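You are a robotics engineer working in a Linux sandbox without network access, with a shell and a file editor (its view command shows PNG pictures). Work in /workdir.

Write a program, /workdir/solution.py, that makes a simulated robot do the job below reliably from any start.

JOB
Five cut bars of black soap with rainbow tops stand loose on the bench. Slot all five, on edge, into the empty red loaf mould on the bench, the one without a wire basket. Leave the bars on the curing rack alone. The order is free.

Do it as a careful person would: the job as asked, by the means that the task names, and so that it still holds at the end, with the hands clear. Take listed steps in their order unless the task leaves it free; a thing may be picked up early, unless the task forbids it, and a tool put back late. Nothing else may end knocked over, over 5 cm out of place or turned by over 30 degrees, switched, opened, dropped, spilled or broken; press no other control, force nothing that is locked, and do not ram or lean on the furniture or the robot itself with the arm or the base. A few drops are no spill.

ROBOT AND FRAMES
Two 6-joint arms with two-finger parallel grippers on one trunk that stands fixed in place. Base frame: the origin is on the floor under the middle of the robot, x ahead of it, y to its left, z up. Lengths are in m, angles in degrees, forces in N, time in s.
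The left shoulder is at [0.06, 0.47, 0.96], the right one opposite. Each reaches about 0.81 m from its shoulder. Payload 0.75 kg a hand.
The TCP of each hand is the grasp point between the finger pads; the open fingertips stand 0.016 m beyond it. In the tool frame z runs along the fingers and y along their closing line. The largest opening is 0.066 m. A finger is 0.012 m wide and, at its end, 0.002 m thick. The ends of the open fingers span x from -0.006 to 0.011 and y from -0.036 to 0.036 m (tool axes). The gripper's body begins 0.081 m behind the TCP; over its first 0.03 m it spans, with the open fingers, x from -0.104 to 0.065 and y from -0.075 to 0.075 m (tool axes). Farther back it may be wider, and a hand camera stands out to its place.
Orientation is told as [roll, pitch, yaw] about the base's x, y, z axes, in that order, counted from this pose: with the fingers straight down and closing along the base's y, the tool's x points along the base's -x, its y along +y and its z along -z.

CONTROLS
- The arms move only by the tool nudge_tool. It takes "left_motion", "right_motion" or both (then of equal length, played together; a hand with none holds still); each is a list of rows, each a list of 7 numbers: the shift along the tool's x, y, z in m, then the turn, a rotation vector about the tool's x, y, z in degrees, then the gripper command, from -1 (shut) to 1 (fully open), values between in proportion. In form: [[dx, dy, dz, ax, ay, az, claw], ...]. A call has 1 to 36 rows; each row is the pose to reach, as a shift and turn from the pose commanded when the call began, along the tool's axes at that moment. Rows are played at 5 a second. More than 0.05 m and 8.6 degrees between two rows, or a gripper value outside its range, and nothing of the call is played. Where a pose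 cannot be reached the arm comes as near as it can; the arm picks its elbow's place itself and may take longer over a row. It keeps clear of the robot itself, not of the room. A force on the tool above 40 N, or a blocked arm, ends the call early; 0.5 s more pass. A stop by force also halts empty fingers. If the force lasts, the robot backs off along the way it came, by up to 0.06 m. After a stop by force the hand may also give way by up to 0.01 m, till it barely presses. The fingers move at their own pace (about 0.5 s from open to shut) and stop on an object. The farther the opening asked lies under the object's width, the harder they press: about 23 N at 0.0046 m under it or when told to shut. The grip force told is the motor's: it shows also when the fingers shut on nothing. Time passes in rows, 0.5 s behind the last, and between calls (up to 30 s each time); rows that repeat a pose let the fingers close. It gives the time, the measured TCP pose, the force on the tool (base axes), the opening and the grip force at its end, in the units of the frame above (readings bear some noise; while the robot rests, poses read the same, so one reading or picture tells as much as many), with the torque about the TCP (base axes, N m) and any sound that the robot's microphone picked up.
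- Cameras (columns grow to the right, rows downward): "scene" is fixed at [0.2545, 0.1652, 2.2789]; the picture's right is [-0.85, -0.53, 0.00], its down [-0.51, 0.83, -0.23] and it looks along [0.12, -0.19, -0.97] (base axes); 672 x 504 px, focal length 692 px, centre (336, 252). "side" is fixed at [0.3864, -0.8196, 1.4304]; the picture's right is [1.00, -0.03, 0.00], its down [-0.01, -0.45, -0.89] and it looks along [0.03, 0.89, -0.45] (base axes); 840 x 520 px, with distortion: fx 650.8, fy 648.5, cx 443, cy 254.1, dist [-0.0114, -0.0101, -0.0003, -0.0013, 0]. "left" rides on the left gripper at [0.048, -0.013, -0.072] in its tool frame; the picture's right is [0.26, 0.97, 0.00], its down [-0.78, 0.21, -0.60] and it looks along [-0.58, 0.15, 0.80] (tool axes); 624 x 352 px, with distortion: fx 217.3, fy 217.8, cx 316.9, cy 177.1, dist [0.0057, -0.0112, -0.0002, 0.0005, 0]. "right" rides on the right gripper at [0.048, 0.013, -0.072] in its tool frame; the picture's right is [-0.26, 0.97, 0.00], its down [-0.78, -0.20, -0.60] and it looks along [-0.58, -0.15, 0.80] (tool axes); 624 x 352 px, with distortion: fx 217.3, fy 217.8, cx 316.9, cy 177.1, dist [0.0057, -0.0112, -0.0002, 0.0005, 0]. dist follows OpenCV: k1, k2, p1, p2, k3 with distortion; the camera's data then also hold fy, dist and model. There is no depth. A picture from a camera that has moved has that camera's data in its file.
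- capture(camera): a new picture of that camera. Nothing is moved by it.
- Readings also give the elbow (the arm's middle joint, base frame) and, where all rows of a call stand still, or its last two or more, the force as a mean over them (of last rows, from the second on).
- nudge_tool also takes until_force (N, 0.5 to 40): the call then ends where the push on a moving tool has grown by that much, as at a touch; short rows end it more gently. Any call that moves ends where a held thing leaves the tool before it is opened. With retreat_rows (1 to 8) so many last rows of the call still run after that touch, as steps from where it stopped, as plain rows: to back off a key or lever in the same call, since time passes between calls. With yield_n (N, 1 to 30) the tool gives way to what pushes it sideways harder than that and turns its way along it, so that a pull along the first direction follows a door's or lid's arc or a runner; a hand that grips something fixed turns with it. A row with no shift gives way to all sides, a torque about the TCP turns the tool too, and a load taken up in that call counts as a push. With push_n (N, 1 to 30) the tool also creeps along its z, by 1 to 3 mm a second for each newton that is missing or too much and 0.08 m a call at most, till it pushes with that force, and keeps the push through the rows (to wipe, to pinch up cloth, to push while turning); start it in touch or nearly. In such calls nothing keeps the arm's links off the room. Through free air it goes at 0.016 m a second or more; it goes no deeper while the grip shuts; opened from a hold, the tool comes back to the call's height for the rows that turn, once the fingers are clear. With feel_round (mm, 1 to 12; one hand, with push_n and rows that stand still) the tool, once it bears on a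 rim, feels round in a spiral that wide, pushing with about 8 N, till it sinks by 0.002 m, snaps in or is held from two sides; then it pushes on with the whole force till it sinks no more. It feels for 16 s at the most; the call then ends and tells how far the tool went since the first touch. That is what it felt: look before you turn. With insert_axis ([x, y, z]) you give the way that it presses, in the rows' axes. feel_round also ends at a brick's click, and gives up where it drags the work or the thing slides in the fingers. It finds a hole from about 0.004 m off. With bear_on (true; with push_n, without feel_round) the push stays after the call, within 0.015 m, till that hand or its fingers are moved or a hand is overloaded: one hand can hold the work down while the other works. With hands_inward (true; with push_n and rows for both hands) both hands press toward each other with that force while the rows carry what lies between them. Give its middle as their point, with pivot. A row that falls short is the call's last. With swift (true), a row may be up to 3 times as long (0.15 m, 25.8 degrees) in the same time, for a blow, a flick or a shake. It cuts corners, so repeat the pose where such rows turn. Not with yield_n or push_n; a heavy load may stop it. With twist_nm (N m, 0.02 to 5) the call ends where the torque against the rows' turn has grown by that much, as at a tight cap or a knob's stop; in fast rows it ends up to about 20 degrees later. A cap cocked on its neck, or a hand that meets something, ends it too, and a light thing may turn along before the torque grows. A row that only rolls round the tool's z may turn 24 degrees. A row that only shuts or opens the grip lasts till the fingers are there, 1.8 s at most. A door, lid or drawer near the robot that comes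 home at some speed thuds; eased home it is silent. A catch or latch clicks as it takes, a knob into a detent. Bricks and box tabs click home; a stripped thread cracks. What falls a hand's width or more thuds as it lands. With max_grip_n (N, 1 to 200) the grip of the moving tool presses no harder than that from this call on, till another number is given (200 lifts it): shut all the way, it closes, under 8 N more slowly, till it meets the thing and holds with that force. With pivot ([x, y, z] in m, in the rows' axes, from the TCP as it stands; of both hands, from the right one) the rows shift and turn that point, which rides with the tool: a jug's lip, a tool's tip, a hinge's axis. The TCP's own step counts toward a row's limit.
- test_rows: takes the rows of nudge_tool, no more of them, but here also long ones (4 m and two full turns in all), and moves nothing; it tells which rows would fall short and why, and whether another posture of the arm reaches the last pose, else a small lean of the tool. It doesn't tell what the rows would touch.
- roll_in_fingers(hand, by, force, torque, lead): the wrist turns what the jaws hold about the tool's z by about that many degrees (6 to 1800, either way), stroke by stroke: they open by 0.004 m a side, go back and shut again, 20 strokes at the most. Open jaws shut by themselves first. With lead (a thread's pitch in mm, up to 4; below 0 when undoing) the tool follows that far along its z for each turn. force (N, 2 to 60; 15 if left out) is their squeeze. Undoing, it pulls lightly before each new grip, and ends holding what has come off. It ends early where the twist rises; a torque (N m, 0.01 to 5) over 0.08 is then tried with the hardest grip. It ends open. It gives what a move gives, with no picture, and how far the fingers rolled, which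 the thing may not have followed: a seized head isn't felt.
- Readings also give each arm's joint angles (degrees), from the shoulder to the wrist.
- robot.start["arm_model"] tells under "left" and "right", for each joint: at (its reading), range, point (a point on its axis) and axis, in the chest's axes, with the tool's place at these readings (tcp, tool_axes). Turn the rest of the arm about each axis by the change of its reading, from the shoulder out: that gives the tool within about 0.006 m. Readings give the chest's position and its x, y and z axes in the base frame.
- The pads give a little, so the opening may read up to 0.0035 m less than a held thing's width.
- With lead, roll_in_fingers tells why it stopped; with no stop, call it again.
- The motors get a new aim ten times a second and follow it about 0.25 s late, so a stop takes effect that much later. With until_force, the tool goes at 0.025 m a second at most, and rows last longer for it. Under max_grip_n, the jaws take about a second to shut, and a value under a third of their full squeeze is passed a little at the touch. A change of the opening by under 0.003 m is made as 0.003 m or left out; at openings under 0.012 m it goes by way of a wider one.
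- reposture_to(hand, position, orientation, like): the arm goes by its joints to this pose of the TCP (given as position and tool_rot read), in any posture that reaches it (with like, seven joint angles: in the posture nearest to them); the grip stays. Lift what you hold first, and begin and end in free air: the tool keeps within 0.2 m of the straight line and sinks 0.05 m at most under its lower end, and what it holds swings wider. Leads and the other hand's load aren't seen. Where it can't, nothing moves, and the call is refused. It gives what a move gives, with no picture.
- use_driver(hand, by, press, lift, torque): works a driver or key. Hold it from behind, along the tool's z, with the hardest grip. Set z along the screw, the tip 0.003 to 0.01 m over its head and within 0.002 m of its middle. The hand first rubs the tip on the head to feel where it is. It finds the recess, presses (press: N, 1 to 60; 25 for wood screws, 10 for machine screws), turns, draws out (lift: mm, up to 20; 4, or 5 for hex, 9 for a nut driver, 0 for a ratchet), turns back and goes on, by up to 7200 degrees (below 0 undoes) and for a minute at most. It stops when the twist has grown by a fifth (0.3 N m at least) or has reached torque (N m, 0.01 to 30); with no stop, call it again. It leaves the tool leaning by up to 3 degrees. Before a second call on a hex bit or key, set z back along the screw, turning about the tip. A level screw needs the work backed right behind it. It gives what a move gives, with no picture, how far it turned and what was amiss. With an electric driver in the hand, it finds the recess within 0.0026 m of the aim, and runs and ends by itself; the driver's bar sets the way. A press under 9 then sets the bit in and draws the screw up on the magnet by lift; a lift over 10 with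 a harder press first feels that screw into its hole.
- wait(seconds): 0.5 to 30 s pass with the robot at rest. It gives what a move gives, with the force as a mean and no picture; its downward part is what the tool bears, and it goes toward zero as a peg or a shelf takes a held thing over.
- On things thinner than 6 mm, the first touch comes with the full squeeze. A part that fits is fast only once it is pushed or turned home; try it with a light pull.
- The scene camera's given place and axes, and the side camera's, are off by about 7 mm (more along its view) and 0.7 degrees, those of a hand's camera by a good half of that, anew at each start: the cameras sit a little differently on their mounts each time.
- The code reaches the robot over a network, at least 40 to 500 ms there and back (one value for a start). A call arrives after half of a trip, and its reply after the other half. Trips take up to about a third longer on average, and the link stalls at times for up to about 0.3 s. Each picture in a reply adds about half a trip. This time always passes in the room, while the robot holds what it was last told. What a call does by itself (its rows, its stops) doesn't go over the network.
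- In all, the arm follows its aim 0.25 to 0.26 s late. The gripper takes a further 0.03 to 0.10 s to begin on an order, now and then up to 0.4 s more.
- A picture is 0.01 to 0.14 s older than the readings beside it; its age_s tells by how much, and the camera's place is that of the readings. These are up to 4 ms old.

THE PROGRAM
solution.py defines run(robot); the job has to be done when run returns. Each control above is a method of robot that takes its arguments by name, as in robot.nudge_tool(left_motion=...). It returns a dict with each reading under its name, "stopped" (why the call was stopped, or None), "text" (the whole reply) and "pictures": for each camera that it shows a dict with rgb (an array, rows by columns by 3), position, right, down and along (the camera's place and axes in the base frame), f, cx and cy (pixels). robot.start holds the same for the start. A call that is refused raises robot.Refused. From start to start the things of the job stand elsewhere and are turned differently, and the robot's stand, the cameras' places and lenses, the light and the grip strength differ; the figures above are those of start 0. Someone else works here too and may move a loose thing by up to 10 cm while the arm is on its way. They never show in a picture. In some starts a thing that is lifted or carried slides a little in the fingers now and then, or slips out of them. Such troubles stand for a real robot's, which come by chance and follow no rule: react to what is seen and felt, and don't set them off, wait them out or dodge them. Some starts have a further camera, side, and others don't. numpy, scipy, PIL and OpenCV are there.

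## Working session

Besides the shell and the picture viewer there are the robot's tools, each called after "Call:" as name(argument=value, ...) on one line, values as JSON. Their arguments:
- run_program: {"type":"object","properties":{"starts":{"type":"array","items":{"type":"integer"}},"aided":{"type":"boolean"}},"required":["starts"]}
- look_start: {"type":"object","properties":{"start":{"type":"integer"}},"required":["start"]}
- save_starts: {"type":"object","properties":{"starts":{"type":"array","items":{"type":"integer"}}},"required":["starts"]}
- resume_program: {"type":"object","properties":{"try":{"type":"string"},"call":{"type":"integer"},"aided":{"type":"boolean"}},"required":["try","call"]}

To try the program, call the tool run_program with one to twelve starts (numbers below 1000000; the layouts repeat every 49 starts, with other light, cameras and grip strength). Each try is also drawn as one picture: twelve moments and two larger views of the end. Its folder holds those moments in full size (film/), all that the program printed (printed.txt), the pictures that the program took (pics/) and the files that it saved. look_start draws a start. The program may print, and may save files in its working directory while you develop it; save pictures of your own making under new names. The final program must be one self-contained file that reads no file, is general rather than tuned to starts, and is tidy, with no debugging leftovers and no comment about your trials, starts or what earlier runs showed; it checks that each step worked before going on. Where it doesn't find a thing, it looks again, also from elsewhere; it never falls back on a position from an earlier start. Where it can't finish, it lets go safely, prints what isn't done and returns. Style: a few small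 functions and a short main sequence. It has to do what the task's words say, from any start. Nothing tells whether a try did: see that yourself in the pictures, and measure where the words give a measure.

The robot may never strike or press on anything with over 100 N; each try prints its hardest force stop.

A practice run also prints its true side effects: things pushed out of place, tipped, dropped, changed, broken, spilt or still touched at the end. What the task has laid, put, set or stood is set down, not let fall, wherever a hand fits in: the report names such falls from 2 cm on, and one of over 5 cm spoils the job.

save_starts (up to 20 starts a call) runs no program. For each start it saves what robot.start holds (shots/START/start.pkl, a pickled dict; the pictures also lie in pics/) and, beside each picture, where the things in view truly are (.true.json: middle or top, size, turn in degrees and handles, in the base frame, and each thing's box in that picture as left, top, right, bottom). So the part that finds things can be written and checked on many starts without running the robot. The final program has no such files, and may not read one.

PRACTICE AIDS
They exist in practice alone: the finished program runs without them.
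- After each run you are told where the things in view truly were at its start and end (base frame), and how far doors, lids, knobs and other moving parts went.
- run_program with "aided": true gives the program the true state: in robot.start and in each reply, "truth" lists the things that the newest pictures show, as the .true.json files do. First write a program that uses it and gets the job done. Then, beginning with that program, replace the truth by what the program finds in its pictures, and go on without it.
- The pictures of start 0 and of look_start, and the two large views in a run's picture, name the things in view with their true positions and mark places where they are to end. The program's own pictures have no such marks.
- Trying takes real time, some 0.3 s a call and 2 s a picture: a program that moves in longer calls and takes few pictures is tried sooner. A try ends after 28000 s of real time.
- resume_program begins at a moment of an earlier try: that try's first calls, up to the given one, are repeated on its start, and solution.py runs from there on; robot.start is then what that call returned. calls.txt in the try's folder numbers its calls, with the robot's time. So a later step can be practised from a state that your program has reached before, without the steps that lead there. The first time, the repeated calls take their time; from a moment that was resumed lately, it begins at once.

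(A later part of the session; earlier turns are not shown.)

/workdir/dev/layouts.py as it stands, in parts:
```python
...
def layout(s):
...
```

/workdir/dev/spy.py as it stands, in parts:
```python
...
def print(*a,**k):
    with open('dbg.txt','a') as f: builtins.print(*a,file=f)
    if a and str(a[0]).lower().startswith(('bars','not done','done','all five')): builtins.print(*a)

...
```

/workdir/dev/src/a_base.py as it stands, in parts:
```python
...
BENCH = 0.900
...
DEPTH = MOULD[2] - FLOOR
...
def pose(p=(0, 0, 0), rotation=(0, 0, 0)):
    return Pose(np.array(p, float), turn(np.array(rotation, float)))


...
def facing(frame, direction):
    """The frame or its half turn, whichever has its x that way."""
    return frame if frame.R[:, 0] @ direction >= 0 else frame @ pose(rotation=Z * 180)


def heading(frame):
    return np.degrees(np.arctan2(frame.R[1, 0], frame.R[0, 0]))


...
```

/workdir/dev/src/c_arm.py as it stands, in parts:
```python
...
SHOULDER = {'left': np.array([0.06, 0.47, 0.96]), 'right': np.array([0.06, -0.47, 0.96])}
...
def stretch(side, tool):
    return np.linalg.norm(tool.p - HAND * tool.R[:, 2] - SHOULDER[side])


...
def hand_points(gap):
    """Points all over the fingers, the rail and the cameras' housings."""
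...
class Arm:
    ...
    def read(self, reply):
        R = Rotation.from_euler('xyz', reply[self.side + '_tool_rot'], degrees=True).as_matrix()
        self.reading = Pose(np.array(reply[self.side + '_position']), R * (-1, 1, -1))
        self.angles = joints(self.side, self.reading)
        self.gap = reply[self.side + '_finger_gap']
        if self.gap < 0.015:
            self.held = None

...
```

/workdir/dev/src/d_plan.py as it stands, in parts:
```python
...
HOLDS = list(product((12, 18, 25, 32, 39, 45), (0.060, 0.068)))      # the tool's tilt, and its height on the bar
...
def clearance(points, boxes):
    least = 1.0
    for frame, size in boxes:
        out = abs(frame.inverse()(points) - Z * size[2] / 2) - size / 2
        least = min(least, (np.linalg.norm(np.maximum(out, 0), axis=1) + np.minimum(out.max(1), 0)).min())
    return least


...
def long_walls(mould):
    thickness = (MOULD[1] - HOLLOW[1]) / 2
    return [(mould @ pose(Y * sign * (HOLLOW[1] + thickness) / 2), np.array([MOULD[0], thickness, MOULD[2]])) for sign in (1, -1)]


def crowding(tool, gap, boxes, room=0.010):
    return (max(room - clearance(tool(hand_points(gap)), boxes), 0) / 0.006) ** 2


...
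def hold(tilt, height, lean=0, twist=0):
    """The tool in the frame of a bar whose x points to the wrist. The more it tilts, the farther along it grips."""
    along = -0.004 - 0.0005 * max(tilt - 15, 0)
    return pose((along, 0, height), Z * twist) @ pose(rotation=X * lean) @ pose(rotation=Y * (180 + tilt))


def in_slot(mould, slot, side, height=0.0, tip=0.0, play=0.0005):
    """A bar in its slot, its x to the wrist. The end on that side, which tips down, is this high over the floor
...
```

View /tmp/z.png

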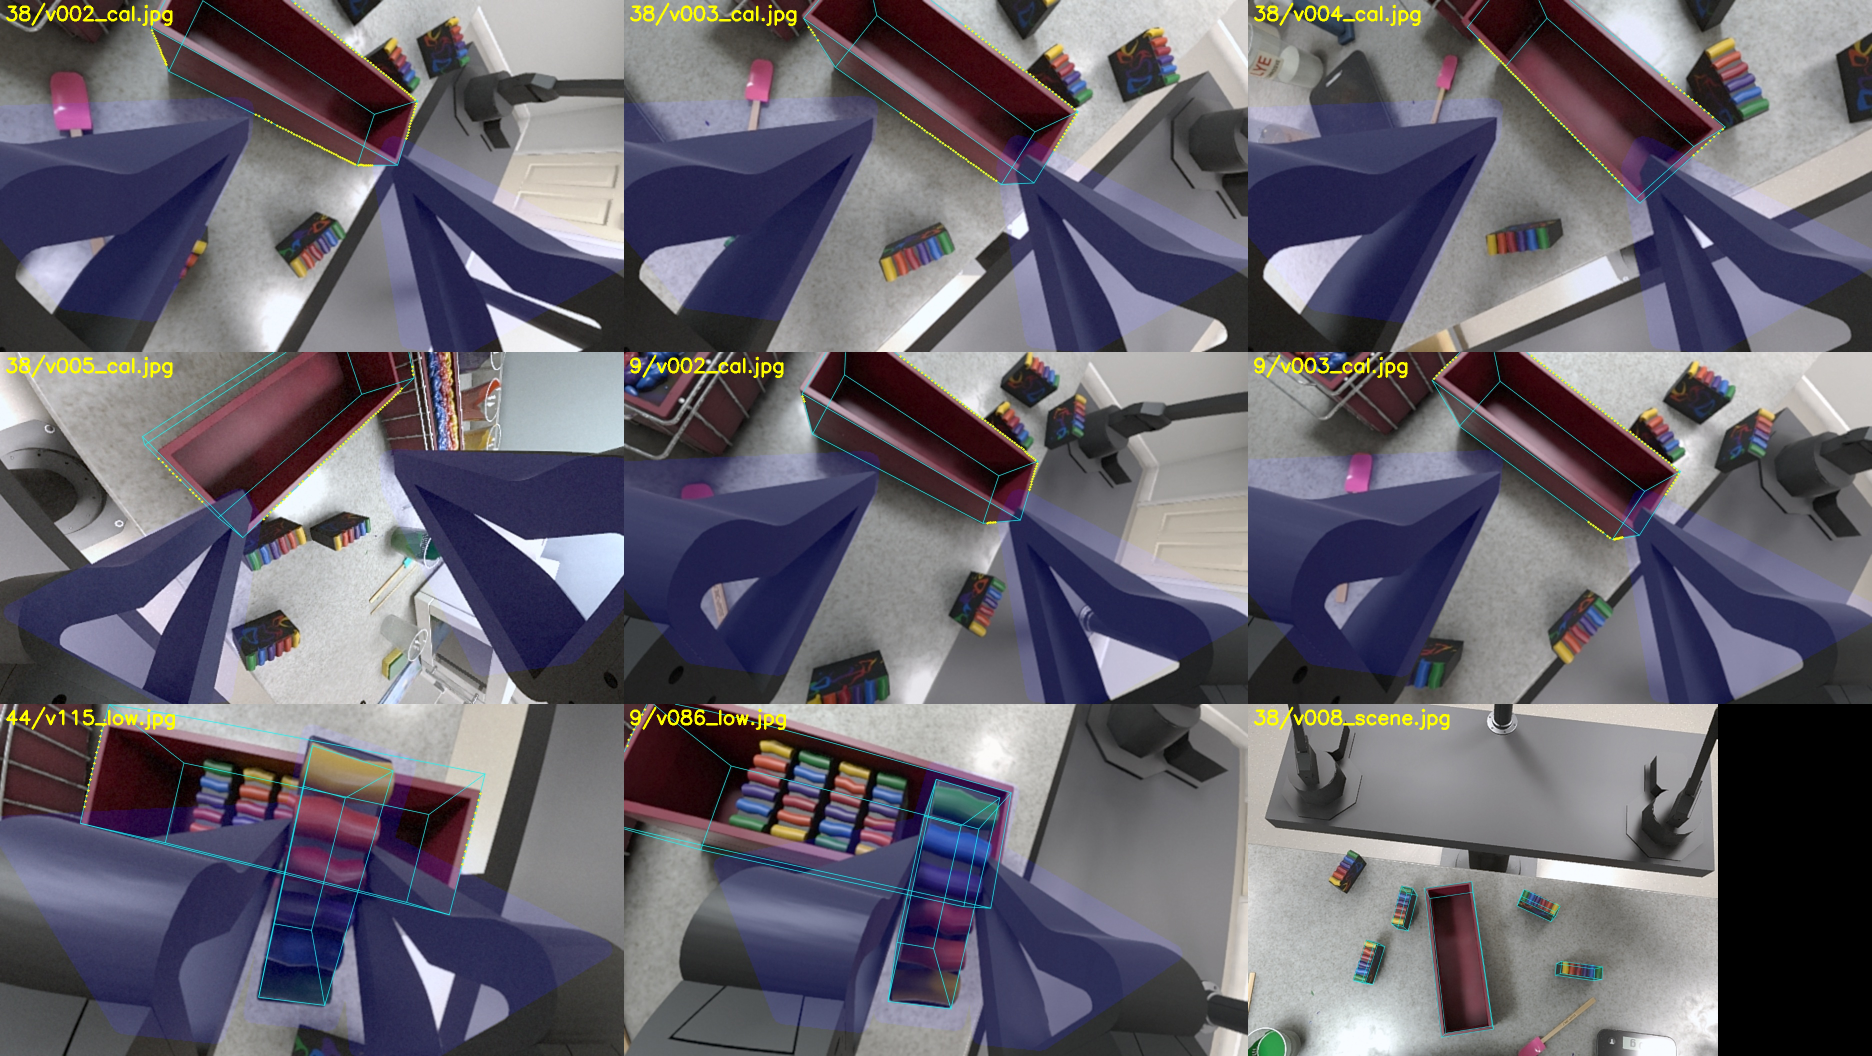

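```bash
cd /workdir/dev; cat > t_st.py <<'E'
exec(''.join(open('/workdir/dev/'+f).read() for f in ('src/a_base.py','src/b_vision.py','src/c_arm.py','src/d_plan.py')))
from layouts import layout
def bend(d): return 2*np.degrees(np.arccos(min(d/0.6059,1)))
rows=[]
for s in range(49):
    m,b,_=layout(s); mould=facing(pose((*m['centre'][:2],BENCH),Z*m['yaw']),X); o=[]
    for along,lean,shift in ((0.06,14,0),(0.06,14,0.022),(0.06,14,0.045),(0.048,18,0.045)):
        r=[]
        for side in SHOULDER:
            best=0
            for held in HOLDS:
                H=hold(*held); seated=in_slot(mould,(along,lean),side)@H
                if crowding(seated,0.033,long_walls(mould),0.007)>0.5: continue
                top=in_slot(mould,(along-shift,lean),side,DEPTH-0.01)@H
                best=max(best,min(bend(stretch(side,top)),bend(stretch(side,seated))))
            r.append(best)
        o.append('%2d/%2d'%(max(r),min(r)))
    rows.append((o[0],s,m['centre'][:2],round(heading(mould)),o))
for r in sorted(rows)[:16]: print(*r[1:])
for held in HOLDS: 
    mould=pose((0.4,0,BENCH)); print(held,[round(1e3*clearance((in_slot(mould,(0,l),'left')@hold(*held))(hand_points(0.033)),long_walls(mould)),1) for l in (6,14,18)],end='; ')
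E
python3 t_st.py
```

```text
38 [0.491, -0.028] 15 [' 0/ 0', ' 4/ 3', '21/18', '34/14']
44 [0.485, 0.0] 0 [' 0/ 0', '19/19', '29/29', '35/35']
0 [0.499, -0.043] 3 ['11/ 0', '29/ 0', '36/ 0', '43/ 0']
25 [0.464, -0.034] 4 ['30/ 0', '41/14', '47/28', '52/28']
9 [0.442, -0.027] 9 ['33/26', '43/34', '49/41', '55/38']
17 [0.454, -0.027] -1 ['37/ 0', '45/22', '51/32', '54/35']
32 [0.391, -0.004] 86 ['41/32', '43/30', '47/11', '56/ 0']
10 [0.416, 0.056] -20 ['43/30', '52/34', '56/37', '64/28']
5 [0.453, 0.034] 8 ['44/ 0', '50/ 0', '56/20', '56/30']
34 [0.485, 0.1] 0 ['45/ 0', '52/ 0', '58/ 0', '63/ 0']
15 [0.408, -0.023] 7 ['46/40', '53/46', '59/51', '62/49']
42 [0.404, -0.001] -1 ['46/44', '52/51', '57/56', '58/57']
8 [0.445, 0.039] 6 ['47/ 0', '53/12', '59/25', '59/32']
35 [0.437, -0.044] 1 ['47/ 0', '54/23', '59/33', '62/34']
19 [0.443, 0.041] 6 ['48/ 0', '54/12', '59/25', '60/32']
46 [0.488, -0.119] 80 ['49/ 0', '56/ 0', '61/ 0', '66/ 0']
(12, 0.06) [np.float64(12.4), np.float64(10.4), np.float64(10.4)]; (12, 0.068) [np.float64(17.2), np.float64(12.9), np.float64(10.9)]; (18, 0.06) [np.float64(8.3), np.float64(7.9), np.float64(7.9)]; (18, 0.068) [np.float64(13.3), np.float64(8.7), np.float64(7.9)]; (25, 0.06) [np.float64(7.4), np.float64(7.4), np.float64(4.5)]; (25, 0.068) [np.float64(9.1), np.float64(7.4), np.float64(7.4)]; (32, 0.06) [np.float64(7.5), np.float64(3.8), np.float64(-0.9)]; (32, 0.068) [np.float64(7.5), np.float64(7.5), np.float64(5.1)]; (39, 0.06) [np.float64(7.6), np.float64(-3.2), np.float64(-3.2)]; (39, 0.068) [np.float64(8.4), np.float64(4.3), np.float64(-2.0)]; (45, 0.06) [np.float64(0.8), np.float64(-3.1), np.float64(-3.1)]; (45, 0.068) [np.float64(6.4), np.float64(-2.3), np.float64(-3.1)]; 
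```

```bash
cd /workdir/dev; wc -l src/*; cat build.sh; cat src/a_base.py src/b_vision.py
```

```text
   85 src/a_base.py
  203 src/b_vision.py
  227 src/c_arm.py
  130 src/d_plan.py
  222 src/e_steps.py
  867 total
#!/bin/bash
# usage: build.sh [final]
cd /workdir/dev
if [ "$1" = final ]; then cat src/[a-f]_*.py | grep -v '#D$' > ../solution.py
else cat src/[a-f]_*.py draw.py spy.py > ../solution.py; fi
python3 -m py_compile ../solution.py && python3 -m pyflakes ../solution.py 2>/dev/null; wc -l ../solution.py
"""Slot five bars of soap, crosswise and on edge, into the empty loaf mould."""
from collections import namedtuple
from contextlib import suppress
from itertools import product

import cv2
import numpy as np
from scipy.ndimage import map_coordinates
from scipy.optimize import least_squares, linear_sum_assignment, minimize
from scipy.spatial.transform import Rotation

BENCH = 0.900
BAR = np.array([0.088, 0.026, 0.065])            # the black body; frames lie in the middle of the foot
BAR_BOX = np.array([0.088, 0.026, 0.073])        # with its ridges
RIDGE_X = (np.arange(6) - 2.5) * 0.0142
RIDGE_Z = 0.068
RIDGE_HUES = (44, 7, -7, 249, 223, 132)
NOT_RED = (0, 3, 4, 5)                           # the ridges that stand out against the mould
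MOULD = np.array([0.308, 0.104, 0.095])
HOLLOW = np.array([0.296, 0.089, 0.095])
FLOOR = 0.006
DEPTH = MOULD[2] - FLOOR
X, Y, Z = np.eye(3)


# ---------------------------------------------------------------- geometry

def unit(v):
    return v / np.linalg.norm(v)


def turn(vector):
    """Rotation matrix of a rotation vector in degrees."""
    return Rotation.from_rotvec(vector, degrees=True).as_matrix()


def turn_vector(R):
    return Rotation.from_matrix(R).as_rotvec(degrees=True)


class Pose(namedtuple('Pose', 'p R')):
    """A frame: its origin and, as columns, its axes."""

    def __matmul__(self, other):
        return Pose(self.p + self.R @ other.p, self.R @ other.R)

    def __call__(self, points):
        return self.p + np.asarray(points) @ self.R.T

    def __add__(self, shift):
        return Pose(self.p + shift, self.R)

    def inverse(self):
        return Pose(-self.R.T @ self.p, self.R.T)


def pose(p=(0, 0, 0), rotation=(0, 0, 0)):
    return Pose(np.array(p, float), turn(np.array(rotation, float)))


def box_corners(size):
    return np.array(list(product((-.5, .5), (-.5, .5), (0, 1)))) * size


def facing(frame, direction):
    """The frame or its half turn, whichever has its x that way."""
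    return frame if frame.R[:, 0] @ direction >= 0 else frame @ pose(rotation=Z * 180)


def heading(frame):
    return np.degrees(np.arctan2(frame.R[1, 0], frame.R[0, 0]))


def upright(frame, height):
    """The frame stood straight, about the point at that height."""
    return pose(frame(Z * height) - Z * height, Z * heading(frame))


def apart(a, b):
    return np.linalg.norm((a.p - b.p)[:2])


def align(a, b):
    """The least rotation that takes direction a to b."""
    return Rotation.align_vectors([b], [a])[0].as_matrix()


# ---------------------------------------------------------------- seeing

class View:
    """A white-balanced picture with its camera."""

    def __init__(self, picture):
        self.data = picture
        self.camera = Pose(np.array(picture['position']),
                           Rotation.from_matrix(np.array([picture[k] for k in ('right', 'down', 'along')]).T).as_matrix())
        rgb = picture['rgb'].astype(np.float32) / 255
        top, low = rgb.max(2), rgb.min(2)
        grey = rgb[(low > 0.65 * top) & (top > 0.15) & (top < 0.97)]
        if len(grey) > 500:
            rgb = rgb / np.median(grey / grey.mean(1, keepdims=True), axis=0)
        self.rgb = rgb
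        self.hue, self.saturation, self.value = cv2.split(cv2.cvtColor(rgb, cv2.COLOR_RGB2HSV))
        self.ridges = [self.colour(hue, spread, 0.07) for hue, spread in zip(RIDGE_HUES, (17, 12, 12, 18, 16, 35))]
        r, g, b = cv2.split(cv2.GaussianBlur(rgb, (0, 0), 0.8))
        self.red = np.clip((r - g - abs(b - g - 0.2 * (r - g))) / (r + g + 0.05) * 8 - 0.3, 0, 1)
        self.dark = -cv2.GaussianBlur(rgb.min(2), (0, 0), 0.7)
        self.free = np.ones_like(self.red)

    def colour(self, hue, spread, darkest):
        """How much each pixel shows this hue, from 0 to 1."""
        off = (self.hue - hue + 180) % 360 - 180
        return (np.exp(-(off / spread) ** 4) * np.clip((self.saturation - 0.2) / 0.15, 0, 1)
                * np.clip(2 * self.value / darkest - 1, 0, 1))

    def project(self, points):
        d = self.data
        seen = self.camera.inverse()(points)
        x, y = np.moveaxis(np.clip(seen[..., :2] / np.maximum(seen[..., 2:], 1e-3), -9, 9), -1, 0)
        k1, k2, p1, p2, k3 = d.get('dist', np.zeros(5))
        r = np.minimum(x * x + y * y, 3)
        gain = 1 + r * (k1 + r * (k2 + r * k3))
        return np.stack([d['f'] * (x * gain + 2 * p1 * x * y + p2 * (r + 2 * x * x)) + d['cx'],
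                         d.get('fy', d['f']) * (y * gain + 2 * p2 * x * y + p1 * (r + 2 * y * y)) + d['cy']], -1) - 0.5

    def hide(self, corners):
        """Rule out what lies behind a convex thing."""
        outline = cv2.convexHull(self.project(corners).astype(np.int32))
        cv2.fillConvexPoly(self.free, outline, 0)
        cv2.polylines(self.free, [outline], True, 0, 16)

    def shows(self, pixels, margin=2):
        return np.all((pixels > margin) & (pixels < np.array(self.value.shape[::-1]) - 1 - margin), axis=-1)


def sample(image, pixels):
    return map_coordinates(image, [pixels[..., 1], pixels[..., 0]], order=1)


def flat_grid(centre, half, height, step):
    """Points of a level plane round a centre; rows run along x."""
    xs, ys = (c + np.arange(-h, h + step / 2, step) for c, h in zip(centre, half))
    return np.stack(np.meshgrid(xs, ys, [height], indexing='ij'), -1)[:, :, 0]


def shifted(image, by):
    return cv2.warpAffine(image, np.float32([[1, 0, -by[1]], [0, 1, -by[0]]]), image.shape[::-1])


def find_rainbows(view, centre, half, step=0.002, least=0.83):
    """Bars round a centre, best first, by their six ridges in the order of the rainbow."""
    grid = flat_grid(centre, half, BENCH + RIDGE_Z, step)
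    pixels = view.project(grid)
    maps = [np.sqrt(cv2.GaussianBlur(sample(c, pixels), (0, 0), 0.0035 / step)) for c in view.ridges]
    yaws = np.arange(0, 360, 4)
    scores = np.array([sum(shifted(m, turn(Z * yaw)[:, 0] * x / step) for m, x in zip(maps, RIDGE_X)) / 6 for yaw in yaws])
    best, bars = scores.max(0), []
    while best.max() > least:
        i, j = np.unravel_index(best.argmax(), best.shape)
        bar = pose(grid[i, j] - Z * RIDGE_Z, Z * yaws[scores[:, i, j].argmax()])
        bars.append(fit_ridges(view, bar, (0.01, 0.01, 0), (0, 0, 20)))
        best[np.all(abs(bar.inverse()(grid)[..., :2]) < (0.06, 0.024), axis=-1)] = 0
    return bars


def is_cut(view, bar):
    """Whether the stripes end at the bar's faces, unlike those on a whole loaf."""
    return all(min(sample(view.ridges[k], view.project(bar(flat_grid((RIDGE_X[k], y), (0.01, 0.004), RIDGE_Z, 0.002)))).mean()
                   for k in (0, 4)) < 0.3 for y in (-0.028, 0.028))


def find_red_box(view, centre, half, yaws, step=0.004):
    """The place and turn at which the mould's outline covers the most red, and how well it does."""
    grid = flat_grid(centre, np.add(half, 0.18), BENCH + MOULD[2], step)
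    plain = np.clip(view.rgb.min(2) / 0.15 - 1, 0, 1) * (1 - view.red)
    evidence = sample((view.red - plain) * view.free, view.project(grid))
    patch = flat_grid((0, 0), (0.18, 0.18), 0, step)
    found = []
    for yaw in yaws:
        out = (abs(patch @ turn(Z * yaw))[..., :2] - MOULD[:2] / 2).max(-1)
        kernel = np.clip(-out / step, -1, 1) * np.where(out < -0.02, 0.3, out < 0.02)
        scores = cv2.matchTemplate(evidence, np.float32(kernel / abs(kernel).sum()), cv2.TM_CCORR)
        place = np.unravel_index(scores.argmax(), scores.shape)
        found.append((scores.max(), yaw, grid[tuple(np.add(place, len(patch) // 2))]))
    score, yaw, top = max(found, key=lambda f: f[0])
    return pose(top - Z * MOULD[2], Z * yaw), score


def box_edges(size, eye):
    """The edges that outline a box seen from a point: start, end, outward direction."""
    edges = []
    corners = box_corners(size)
    middle = corners.mean(0)
    for a, b in product(corners, corners):
        if np.count_nonzero(a - b) == 1 and (b - a).sum() > 0:
            out = np.sign(a - middle) * (a == b)
            if sorted((out * (eye - a))[out != 0] > 0) == [False, True]:
                edges.append((a, b, out))
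    return edges


def edge_marks(view, frame, edges, feature, inside, reach, spacing):
    """Where a feature drops most steeply across each edge, within a reach in pixels.

    Marks are rows of model point (3), pixel (2) and the direction in the picture that counts (2)."""
    marks = [np.zeros((0, 7))]
    steps = np.arange(-reach - 1, reach + 1.1, 0.25)
    for a, b, out in edges:
        points = np.linspace(a, b, int(np.linalg.norm(b - a) / spacing) + 3)[1:-1]
        pixels = view.project(frame(points))
        normal = (view.project(frame(points + (b - a) * 0.01)) - pixels) @ [[0, 1], [-1, 0]]
        normal *= np.sign((normal * (view.project(frame(points + out * 0.001)) - pixels)).sum(1, keepdims=True))
        normal /= np.linalg.norm(normal, axis=1, keepdims=True) + 1e-9
        line = pixels[:, None] + normal[:, None] * steps[:, None]
        drop = (sample(feature, line - normal[:, None]) - sample(feature, line + normal[:, None]))
        drop *= sample(inside, line - 2 * normal[:, None]) * sample(view.free, line) * view.shows(line, 3)
        peak = drop.argmax(1)
        good = (drop.max(1) > 0.035) & (abs(steps[peak]) <= reach) & (sample(view.free, pixels) > 0.9)
        marks.append(np.column_stack([points, pixels + normal * steps[peak, None], normal])[good])
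    return np.vstack(marks)


def ridge_marks(view, bar):
    """Marks at the middles of a bar's ridges."""
    marks = [np.zeros((0, 7))]
    for k in NOT_RED:
        grid = flat_grid((RIDGE_X[k], 0), (0.012, 0.02), RIDGE_Z, 0.0005)
        weight = sample(view.ridges[k], view.project(bar(grid))) ** 2
        if weight.mean() > 0.04:
            middle = view.project(bar(np.tensordot(weight, grid) / weight.sum()))
            marks += [[RIDGE_X[k], 0, RIDGE_Z, *middle, *direction] for direction in np.eye(2)]
    return np.vstack(marks)


def fit(view, guess, marks_at, reaches, shift, tilt):
    """Move a frame onto its marks. It may be off by about shift (m) and tilt (degrees)."""
    def moved(x):
        return Pose(guess.p + x[:3] * shift, turn(x[3:] * tilt) @ guess.R)

    def misses(x):
        return ((view.project(moved(x)(marks[:, :3])) - marks[:, 3:5]) * marks[:, 5:]).sum(1)

    x = np.zeros(6)
    for reach in reaches:
        marks = marks_at(moved(x), reach)
        for scale in np.array([1, 0.5, 0.3, 0.3]) * reach:
            miss = misses(x)
            J = np.array([misses(x + d) - miss for d in np.eye(6) * 1e-3]).T / 1e-3
            weight = (3 / reach) / (1 + (miss / scale) ** 2) ** 2
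            x -= np.linalg.solve(J.T * weight @ J + np.eye(6), J.T * weight @ miss + x)
    return moved(x), marks[abs(misses(x)) < max(1.5, reaches[-1] / 2)]


def fit_ridges(view, guess, shift, tilt):
    return fit(view, guess, lambda bar, _: ridge_marks(view, bar), (3, 3, 3), shift, tilt)[0]


def fit_mould(view, guess, reaches, shift, tilt):
    feature = cv2.GaussianBlur(view.rgb[..., 0] - view.rgb[..., 1], (0, 0), 0.7)
    coarse = cv2.GaussianBlur(view.red, (0, 0), 1.5)

    def marks_at(mould, reach):
        edges = box_edges(MOULD, mould.inverse()(view.camera.p))
        return edge_marks(view, mould, edges, coarse if reach > 3 else feature, view.red, reach, 0.005)

    return fit(view, guess, marks_at, reaches, shift, tilt)


def fit_bar(view, guess, reaches, shift, tilt):
    inside = np.clip(2 + view.dark / 0.25, 0, 1)

    def marks_at(bar, reach):
        edges = [(a, b, out) for a, b, out in box_edges(BAR, bar.inverse()(view.camera.p)) if out[2] <= 0 or out[0]]
        return np.vstack([ridge_marks(view, bar), edge_marks(view, bar, edges, view.dark, inside, reach, 0.004)])

    return fit(view, guess, marks_at, reaches, shift, tilt)


def imprint(view, bar):
    """The shapes of a bar's ridges, each in a patch of its own."""
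    patch = flat_grid((0, 0), (0.010, 0.018), RIDGE_Z, 0.001)
    return np.array([sample(view.ridges[k], view.project(bar(patch + X * RIDGE_X[k]))) for k in NOT_RED])


def is_bare(view, place):
    """Whether only the pale bench shows where a bar would stand."""
    pixels = view.project(place(flat_grid((0, 0), (0.055, 0.025), 0, 0.003)))
    return np.mean((sample(view.saturation, pixels) > 0.3) | (sample(view.value, pixels) < 0.1)) < 0.03
```

```bash
cd /workdir/dev; cat src/c_arm.py src/d_plan.py
```

```text
# ---------------------------------------------------------------- the arms

SHOULDER = {'left': np.array([0.06, 0.47, 0.96]), 'right': np.array([0.06, -0.47, 0.96])}
UPPER_ARM, FOREARM, HAND = 0.3059, 0.300, 0.1997
JOINT_RANGE = np.array([[-170, -85, 3, -170, -100, -173], [170, 78, 160, 170, 124, 173]])
JOINT_DOUBT = np.array([1.2, 0.7, 0.7, 2.5, 2.5, 2.5])      # degrees by which the readings may be off
FRICTION = np.array([0.12, 0.1, 0.41, 0.14, 0.19, 0.16])     # degrees by which a joint trails its command
SAG = np.array([0, 3.8, 1.0, 4.5, 3.7, 0])                  # and sinks, for each metre of the hand's leverage
OPEN = 0.066
CLEAR = 0.12                # a height over the bench that clears the mould and the bars
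# The two edges of an open finger that its camera sees against the background: start, end, outward direction.
FINGER_EDGES = np.array([[(0.0100, 0.0336, 0.012), (0.0166, 0.0475, -0.02), (1, 1, 0)],
                         [(-0.0006, 0.0324, 0.012), (-0.0116, 0.0353, -0.02), (-1, -1, 0)]])


def joints(side, tool):
    """Angles from the shoulder to the wrist that put the tool there, or nearest to it."""
    wrist = tool.p - HAND * tool.R[:, 2] - SHOULDER[side]
    d = min(np.linalg.norm(wrist), UPPER_ARM + FOREARM - 0.002)
    heading, slope = np.arctan2(wrist[1], wrist[0]), np.arctan2(np.hypot(*wrist[:2]), wrist[2])
    upper = slope - np.arccos((UPPER_ARM ** 2 + d * d - FOREARM ** 2) / (2 * UPPER_ARM * d))
    fore = slope + np.arccos((FOREARM ** 2 + d * d - UPPER_ARM ** 2) / (2 * FOREARM * d))
    hand = Rotation.from_euler('ZY', [heading, fore]).inv() * Rotation.from_matrix(tool.R)
    return np.degrees([heading, upper, fore - upper, *hand.as_euler('ZYZ')])


def tool_at(side, q):
    upper, fore = (Rotation.from_euler('ZY', [q[0], a], degrees=True).as_matrix() for a in (q[1], q[1] + q[2]))
    R = fore @ Rotation.from_euler('ZYZ', q[3:], degrees=True).as_matrix()
    return Pose(SHOULDER[side] + UPPER_ARM * upper[:, 2] + FOREARM * fore[:, 2] + HAND * R[:, 2], R)


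def stretch(side, tool):
    return np.linalg.norm(tool.p - HAND * tool.R[:, 2] - SHOULDER[side])


def within_reach(side, tool, most=0.585):
    """The pose, drawn level towards the shoulder as far as need be."""
    inward = unit((SHOULDER[side] - tool.p + HAND * tool.R[:, 2]) * (1, 1, 0))
    return next((tool + inward * d for d in np.arange(0, 0.3, 0.002) if stretch(side, tool + inward * d) < most), tool)


def lag(side, q, way):
    """How far from their commands the joints come to rest after turning this way."""
    heights = np.array([tool_at(side, q + d)(Z * -0.1)[2] for d in np.eye(7, 6)])
    lever = np.degrees(heights[6] - heights[:6])
    shoulder = np.eye(6)[1]
    return SAG * lever - 0.38 * shoulder - way * (FRICTION + 2.2 * shoulder * abs(lever))


def line(a, b, step, angle=4):
    """Poses from a to b, without a."""
    rotation = turn_vector(b.R @ a.R.T)
    n = int(max(np.linalg.norm(b.p - a.p) / step, np.linalg.norm(rotation) / angle)) + 1
    return [Pose(a.p + (b.p - a.p) * t, turn(rotation * t) @ a.R) for t in np.arange(1, n + 1) / n]


def finger_corners(gap):
    """The two fingers, each as the corners of a wedge in the tool frame."""
    wedge = [(x, gap / 2 + y, z) for xs, ys, z in (((-0.002, 0.011), (0, 0.003), 0.016), ((-0.029, 0.025), (0.007, 0.030), -0.047))
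             for x in xs for y in ys]
    return [np.array(wedge) * (1, sign, 1) for sign in (1, -1)]


def hand_points(gap):
    """Points all over the fingers, the rail and the cameras' housings."""
    fingers = [np.linspace(f[:4], f[4:], 12).reshape(-1, 3) for f in finger_corners(gap)]
    rail = list(product((-0.022, 0.018), np.linspace(-0.075, 0.075, 9), [-0.074]))
    housings = [(x, y, z) for x, z in ((-0.04, -0.085), (-0.07, -0.1), (-0.103, -0.094), (-0.118, -0.118), (0.06, -0.075))
                for y in (-0.024, 0, 0.024)]
    return np.vstack([*fingers, rail, housings])


class Arm:
    """One arm. It makes up for its joints' friction and for what their readings are off by."""

    def __init__(self, robot, side):
        self.robot, self.side = robot, side
        self.error, self.mount = np.zeros(6), pose()
        self.claw, self.held, self.imprint = 1.0, None, None
        self.bias, self.way = np.zeros(6), np.zeros(6)
        self.rest(robot.start)

    def read(self, reply):
        R = Rotation.from_euler('xyz', reply[self.side + '_tool_rot'], degrees=True).as_matrix()
        self.reading = Pose(np.array(reply[self.side + '_position']), R * (-1, 1, -1))
        self.angles = joints(self.side, self.reading)
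        self.gap = reply[self.side + '_finger_gap']
        if self.gap < 0.015:
            self.held = None

    def rest(self, reply):
        """Command the arm to where it is, so that the pose from which its rows count is known."""
        self.read(reply)
        self.aim = self.reading
        with suppress(self.robot.Refused):
            self.read(self.robot.reposture_to(hand=self.side, position=reply[self.side + '_position'],
                                              orientation=reply[self.side + '_tool_rot'],
                                              like=reply[self.side + '_joint angles']))

    @property
    def pose(self):
        return tool_at(self.side, self.angles + self.error)

    def play(self, aims, **options):
        """Run through these commanded poses; False if the arm was stopped or fell short."""
        for first in range(0, len(aims), 20):
            part = aims[first:first + 20]
            steps = [self.aim.inverse() @ aim for aim in part]
            rows = [[*s.p.tolist(), *turn_vector(s.R).tolist(), self.claw] for s in steps]
            reply = self.robot.nudge_tool(**{self.side + '_motion': rows}, **options)
            if reply['stopped'] or 'out of reach' in reply['text']:
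                self.rest(reply)
                return False
            self.read(reply)
            self.aim = part[-1]
        return True

    def follow(self, path, learn=0.3):
        """Run through joint angles, each joint led by what it lags in the way that it turns."""
        at, aims = self.angles, [self.aim]
        for goal in path - self.error:
            moving = abs(goal - at) > 0.1
            self.way, at = np.where(moving, np.sign(goal - at), self.way), np.where(moving, goal, at)
            command = (at - lag(self.side, at, self.way) - self.bias).clip(*JOINT_RANGE)
            aims += line(aims[-1], tool_at(self.side, command), 0.045, 8)
        done = self.play(aims[1:] + aims[-1:])
        if done:
            self.bias += learn * np.clip(self.angles - at, -1, 1)
        return done

    def move(self, *goals, step=0.03, **options):
        """Straight from goal to goal."""
        poses = [self.pose]
        for goal in goals:
            poses += line(poses[-1], goal, step)
        return self.follow(np.array([joints(self.side, p) for p in poses[1:]]), **options)

    def headroom(self, tool):
        """How high the lowest point of the hand and its load would be over the bench."""
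        load = [self.held(box_corners(BAR))] if self.held else []
        return tool(np.vstack([hand_points(self.gap), *load]))[:, 2].min() - BENCH

    def rise(self):
        """Up and out of everything on the bench."""
        for _ in range(5):
            lack = CLEAR - self.headroom(self.pose)
            if lack < 0.008:
                return True
            self.move(*(within_reach(self.side, self.pose + Z * lack * t, 0.6) for t in (0.3, 0.6, 1)), step=0.02, learn=0)
        return False

    def swing(self, goal):
        """By the joints, so that the wrist never winds past its stop, and in an arch over the things on the bench."""
        for _ in range(3):
            if not self.rise():
                break
            a, b = self.angles + self.error, joints(self.side, goal)
            t = np.linspace(0, 1, int(np.linalg.norm((b - a) * (1.2, 1.2, 1, 0.9, 0.9, 0.9)) / 6) + 2)
            for arch in range(0, 30, 3):
                path = a + np.outer(t, b - a) - np.outer(arch * np.sqrt(abs(np.sin(np.pi * t))), np.eye(6)[1])
                heights = [self.headroom(tool_at(self.side, q)) for q in path]
                if min(heights) >= min(heights[0], heights[-1], 0.145) - 0.001:
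                    break
            loaded = bool(self.held)
            if self.follow(path[1:]):
                return True
            if loaded and not self.held:
                break
        return False

    def park(self):
        """Out to the side, clear of the bench and of the view from above."""
        self.swing(tool_at(self.side, [70 * np.sign(SHOULDER[self.side][1]), -5, 85, 0, 92, np.clip(self.angles[5], -160, 160)]))

    def fingers(self, gap, **options):
        self.claw = 2 * gap / OPEN - 1
        return self.play([self.aim] * 3, **options)

    def look(self):
        view = View(self.robot.capture(camera=self.side)['pictures'][self.side])
        view.camera = self.pose @ self.mount @ self.reading.inverse() @ view.camera
        for corners in finger_corners(self.gap):
            view.hide(self.pose(corners))
        return view

    def find_fingers(self, views):
        """Work out how the camera sits from the open fingers' outlines in pictures that it took, the last from here."""
        view = View(views[-1].data)
        view.camera = self.reading.inverse() @ view.camera
        dark = np.min([v.dark for v in views], axis=0)
        edges = [edge * (1, sign, 1) for edge in FINGER_EDGES for sign in (1, -1)]
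        fingers, marks = fit(view, pose(), lambda f, reach: edge_marks(view, f, edges, dark, view.free, reach, 0.003),
                             (14, 8, 4, 2), 0.003, 0.3)
        print('   fingers', self.side, fmt(fingers), len(marks))  #D
        if len(marks) > 25:
            self.mount = fingers.inverse()

    def take(self, bar):
        """Note how a bar lies in the fingers that have just shut on it."""
        view, held = self.look(), self.pose.inverse() @ bar
        held = Pose(np.zeros(3), align(held.R[:, 1], Y * np.sign(held.R[1, 1]))) @ held
        bar, marks = fit_bar(view, self.pose @ (held + -Y * held.p[1]), (8, 5, 3, 2), 0.003, 0.3)
        self.held, self.imprint = self.pose.inverse() @ bar, imprint(view, bar)
        shot('take', view, [(bar, BAR, marks)])  #D

    def track(self, view):
        """Follow the held bar as it slides and turns between the pads; False if it doesn't show there."""
        tool = self.pose

        def slid(x):
            return pose((x[0] / 1000, 0, x[1] / 1000), Y * x[2]) @ self.held

        def mismatch(x):
            now = imprint(view, tool @ slid(x))
            return ((now - self.imprint) ** 2).sum() / ((now ** 2).sum() + (self.imprint ** 2).sum() + 1)

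        start = min(product(range(-12, 13, 4), range(-8, 17, 4), range(-40, 41, 8)), key=mismatch)
        best = minimize(mismatch, start, method='Nelder-Mead',
                        options=dict(initial_simplex=start + 3 * np.eye(4, 3), xatol=0.05, fatol=1e-4))
        print('      track', np.round(best.x, 1), round(best.fun, 2), 'gap', self.gap)  #D
        if best.fun < 0.3:
            self.held = slid(best.x)
        view.hide((tool @ self.held)(box_corners(BAR_BOX + Y * 0.002)))
        return best.fun < 0.3


# ---------------------------------------------------------------- planning

TIP = 11                    # degrees by which one end of a bar leads into the mould
# Places along the mould in the order of filling, each with the bar's lean away from the one before.
SLOT_ROWS = (((0.097, 6), (0.050, 6), (0.003, 6), (-0.044, 6), (-0.094, 3)),
             ((0.077, 10), (0.036, 10), (-0.005, 10), (-0.046, 10), (-0.095, 3)),
             ((0.060, 14), (0.024, 14), (-0.012, 14), (-0.048, 14), (-0.096, 3)))
HOLDS = list(product((12, 18, 25, 32, 39, 45), (0.060, 0.068)))      # the tool's tilt, and its height on the bar
RELAY = 7                   # the cost of first setting a bar down elsewhere

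Grip = namedtuple('Grip', 'side way tool gap')


def clearance(points, boxes):
    least = 1.0
    for frame, size in boxes:
        out = abs(frame.inverse()(points) - Z * size[2] / 2) - size / 2
        least = min(least, (np.linalg.norm(np.maximum(out, 0), axis=1) + np.minimum(out.max(1), 0)).min())
    return least


def obstacles(bars, but=None):
    return [(bar, BAR_BOX) for bar in bars if bar is not but]


def long_walls(mould):
    thickness = (MOULD[1] - HOLLOW[1]) / 2
    return [(mould @ pose(Y * sign * (HOLLOW[1] + thickness) / 2), np.array([MOULD[0], thickness, MOULD[2]])) for sign in (1, -1)]


def crowding(tool, gap, boxes, room=0.010):
    return (max(room - clearance(tool(hand_points(gap)), boxes), 0) / 0.006) ** 2


def strain(side, tool):
    """0 for an easy pose, above 1 for a hard one, infinite beyond the arm's range."""
    d = stretch(side, tool)
    if d > 0.604:
        return np.inf
    bend, roll = abs(joints(side, tool)[4:])
    if bend > 123 or roll > 172:
        return np.inf
    return (np.maximum([(d - 0.55) / 0.027, (bend - 108) / 7, (30 - bend) / 10, (roll - 155) / 8], 0) ** 3).sum()


def hold(tilt, height, lean=0, twist=0):
    """The tool in the frame of a bar whose x points to the wrist. The more it tilts, the farther along it grips."""
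    along = -0.004 - 0.0005 * max(tilt - 15, 0)
    return pose((along, 0, height), Z * twist) @ pose(rotation=X * lean) @ pose(rotation=Y * (180 + tilt))


def in_slot(mould, slot, side, height=0.0, tip=0.0, play=0.0005):
    """A bar in its slot, its x to the wrist. The end on that side, which tips down, is this high over the floor
    and has this much play to its wall."""
    along, lean = slot
    frame = facing(mould @ pose((along, 0, FLOOR), Z * 90), SHOULDER[side] - mould.p)
    away = np.sign(frame.R[:, 1] @ mould.R[:, 0])
    R = turn(Y * tip) @ turn(X * lean * away)
    corner = np.array([1, -away, 0]) * BAR / 2
    return frame @ Pose(np.array([HOLLOW[1] / 2 - play, corner[1], height]) - R @ corner, R)


def drawn_back(tool, way, point):
    """The tool shifted that way until its camera sees the point beyond the fingers."""
    normal = tool.R @ unit(X + 0.16 * Z)
    return tool + way * max((point - tool((0.048, 0, -0.072))) @ normal / (way @ normal), 0)


def placing_cost(side, tool, mould, slot, boxes=()):
    """How hard it is to reach a slot with the tool held so on the bar."""
    seated, *others = (in_slot(mould, slot, side, *way) @ tool for way in ((0, 0), (DEPTH + 0.008, TIP), (DEPTH - 0.02, 0)))
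    cost = max(strain(side, p) for p in (seated, *others))
    return cost if cost == np.inf else cost + crowding(seated, 0.033, boxes) + crowding(seated, 0.033, long_walls(mould), 0.007)


def best_grip(side, tilt, height, bar, boxes):
    """The cost of the easiest grip on a bar with this arm and hold, and that grip."""
    best = (np.inf, None)
    for lean, twist, way in product((0, 8, -8, 16, -16), (0, 12, -12), (bar.R[:, 0], -bar.R[:, 0])):
        cost = ((tilt - 26) / 16) ** 2 + (height - 0.06) * 90 + (lean / 9) ** 2 + abs(twist) / 15
        if cost < best[0]:
            tool = hold(tilt, height, lean, twist)
            cost += strain(side, facing(bar, way) @ tool + Z * 0.025)
        if cost < best[0]:
            for spare in (0, 0.007, 0.02):
                gap = 0.035 + 0.0002 * (abs(lean) + abs(twist)) + spare
                total = cost + crowding(facing(bar, way) @ tool, gap, boxes) + 0.004 / (spare + 0.004)
                best = min(best, (total, Grip(side, way, tool, gap)), key=lambda b: b[0])
    return best


def plan(bars, rows):
    """Of rows of slots, each with its mould, the easiest to fill, and the bar and grip to begin with."""
    ways = list(product(SHOULDER, HOLDS))
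    solid = [(rows[0][0], MOULD)]
    now = [[best_grip(side, *held, bar, obstacles(bars, bar) + solid) for side, held in ways] for bar in bars]
    later = np.array([[best_grip(side, *held, bar, solid)[0] for side, held in ways] for bar in bars])
    grip_costs = np.array([[cost for cost, _ in grips] for grips in now])
    plans = []
    for mould, slots in rows:
        first = grip_costs + [[placing_cost(side, hold(*held), mould, slots[0], obstacles(bars, bar)) for side, held in ways]
                              for bar in bars]
        table = [first] + [later + [placing_cost(side, hold(*held), mould, slot) for side, held in ways] for slot in slots[1:]]
        table = np.array(table).min(2)
        relay = RELAY + np.minimum(grip_costs.min(1), 100) + table.min(1, keepdims=True).clip(0, 30)
        slot_order, bar_order = linear_sum_assignment(np.minimum(table, relay)[:len(bars)])
        k = bar_order[0]
        direct = table[0, k] < relay[0, k]
        grip = now[k][(first if direct else grip_costs)[k].argmin()][1]
        cost = np.minimum(table, relay)[slot_order, bar_order].sum() + 0.25 * slots[0][1] + (mould.R[0, 0] < -0.5)
        plans.append((cost, mould, slots, bars[k], grip, direct))
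    return min(plans, key=lambda p: p[0])[1:]


def spare_place(side, tool, bench, slot):
    """A bare place on the bench for the bar in the hand, from which it's easy to take it to its slot."""
    boxes = obstacles(bench.bars) + [(bench.mould, MOULD)]
    takers = sorted((placing_cost(s, hold(*held), bench.mould, slot), s, held) for s, held in product(SHOULDER, HOLDS[4:10:2]))[:3]
    best = (np.inf, None)
    for x, y, yaw in product(bench.front + np.arange(0, 0.18, 0.025), np.arange(-0.3, 0.31, 0.025), range(0, 360, 20)):
        place = pose((x, y, BENCH), Z * yaw)
        cost = strain(side, place @ tool + Z * 0.025)
        if cost < best[0] and clearance(place(flat_grid((0, 0), BAR[:2] / 2, 0, 0.0125).reshape(-1, 3)), boxes) > 0.03:
            again = [(more, s, place @ pose(rotation=Z * half) @ hold(*held)) for more, s, held in takers for half in (0, 180)]
            cost += min(min(more + strain(s, t + Z * 0.025), 50) + crowding(t, 0.05, boxes, 0.02) for more, s, t in again)
            cost += crowding(place @ tool, 0.04, boxes, 0.025) + 20 * (not is_bare(bench.view, place))
            best = min(best, (cost, place), key=lambda b: b[0])
    return best[1]
```

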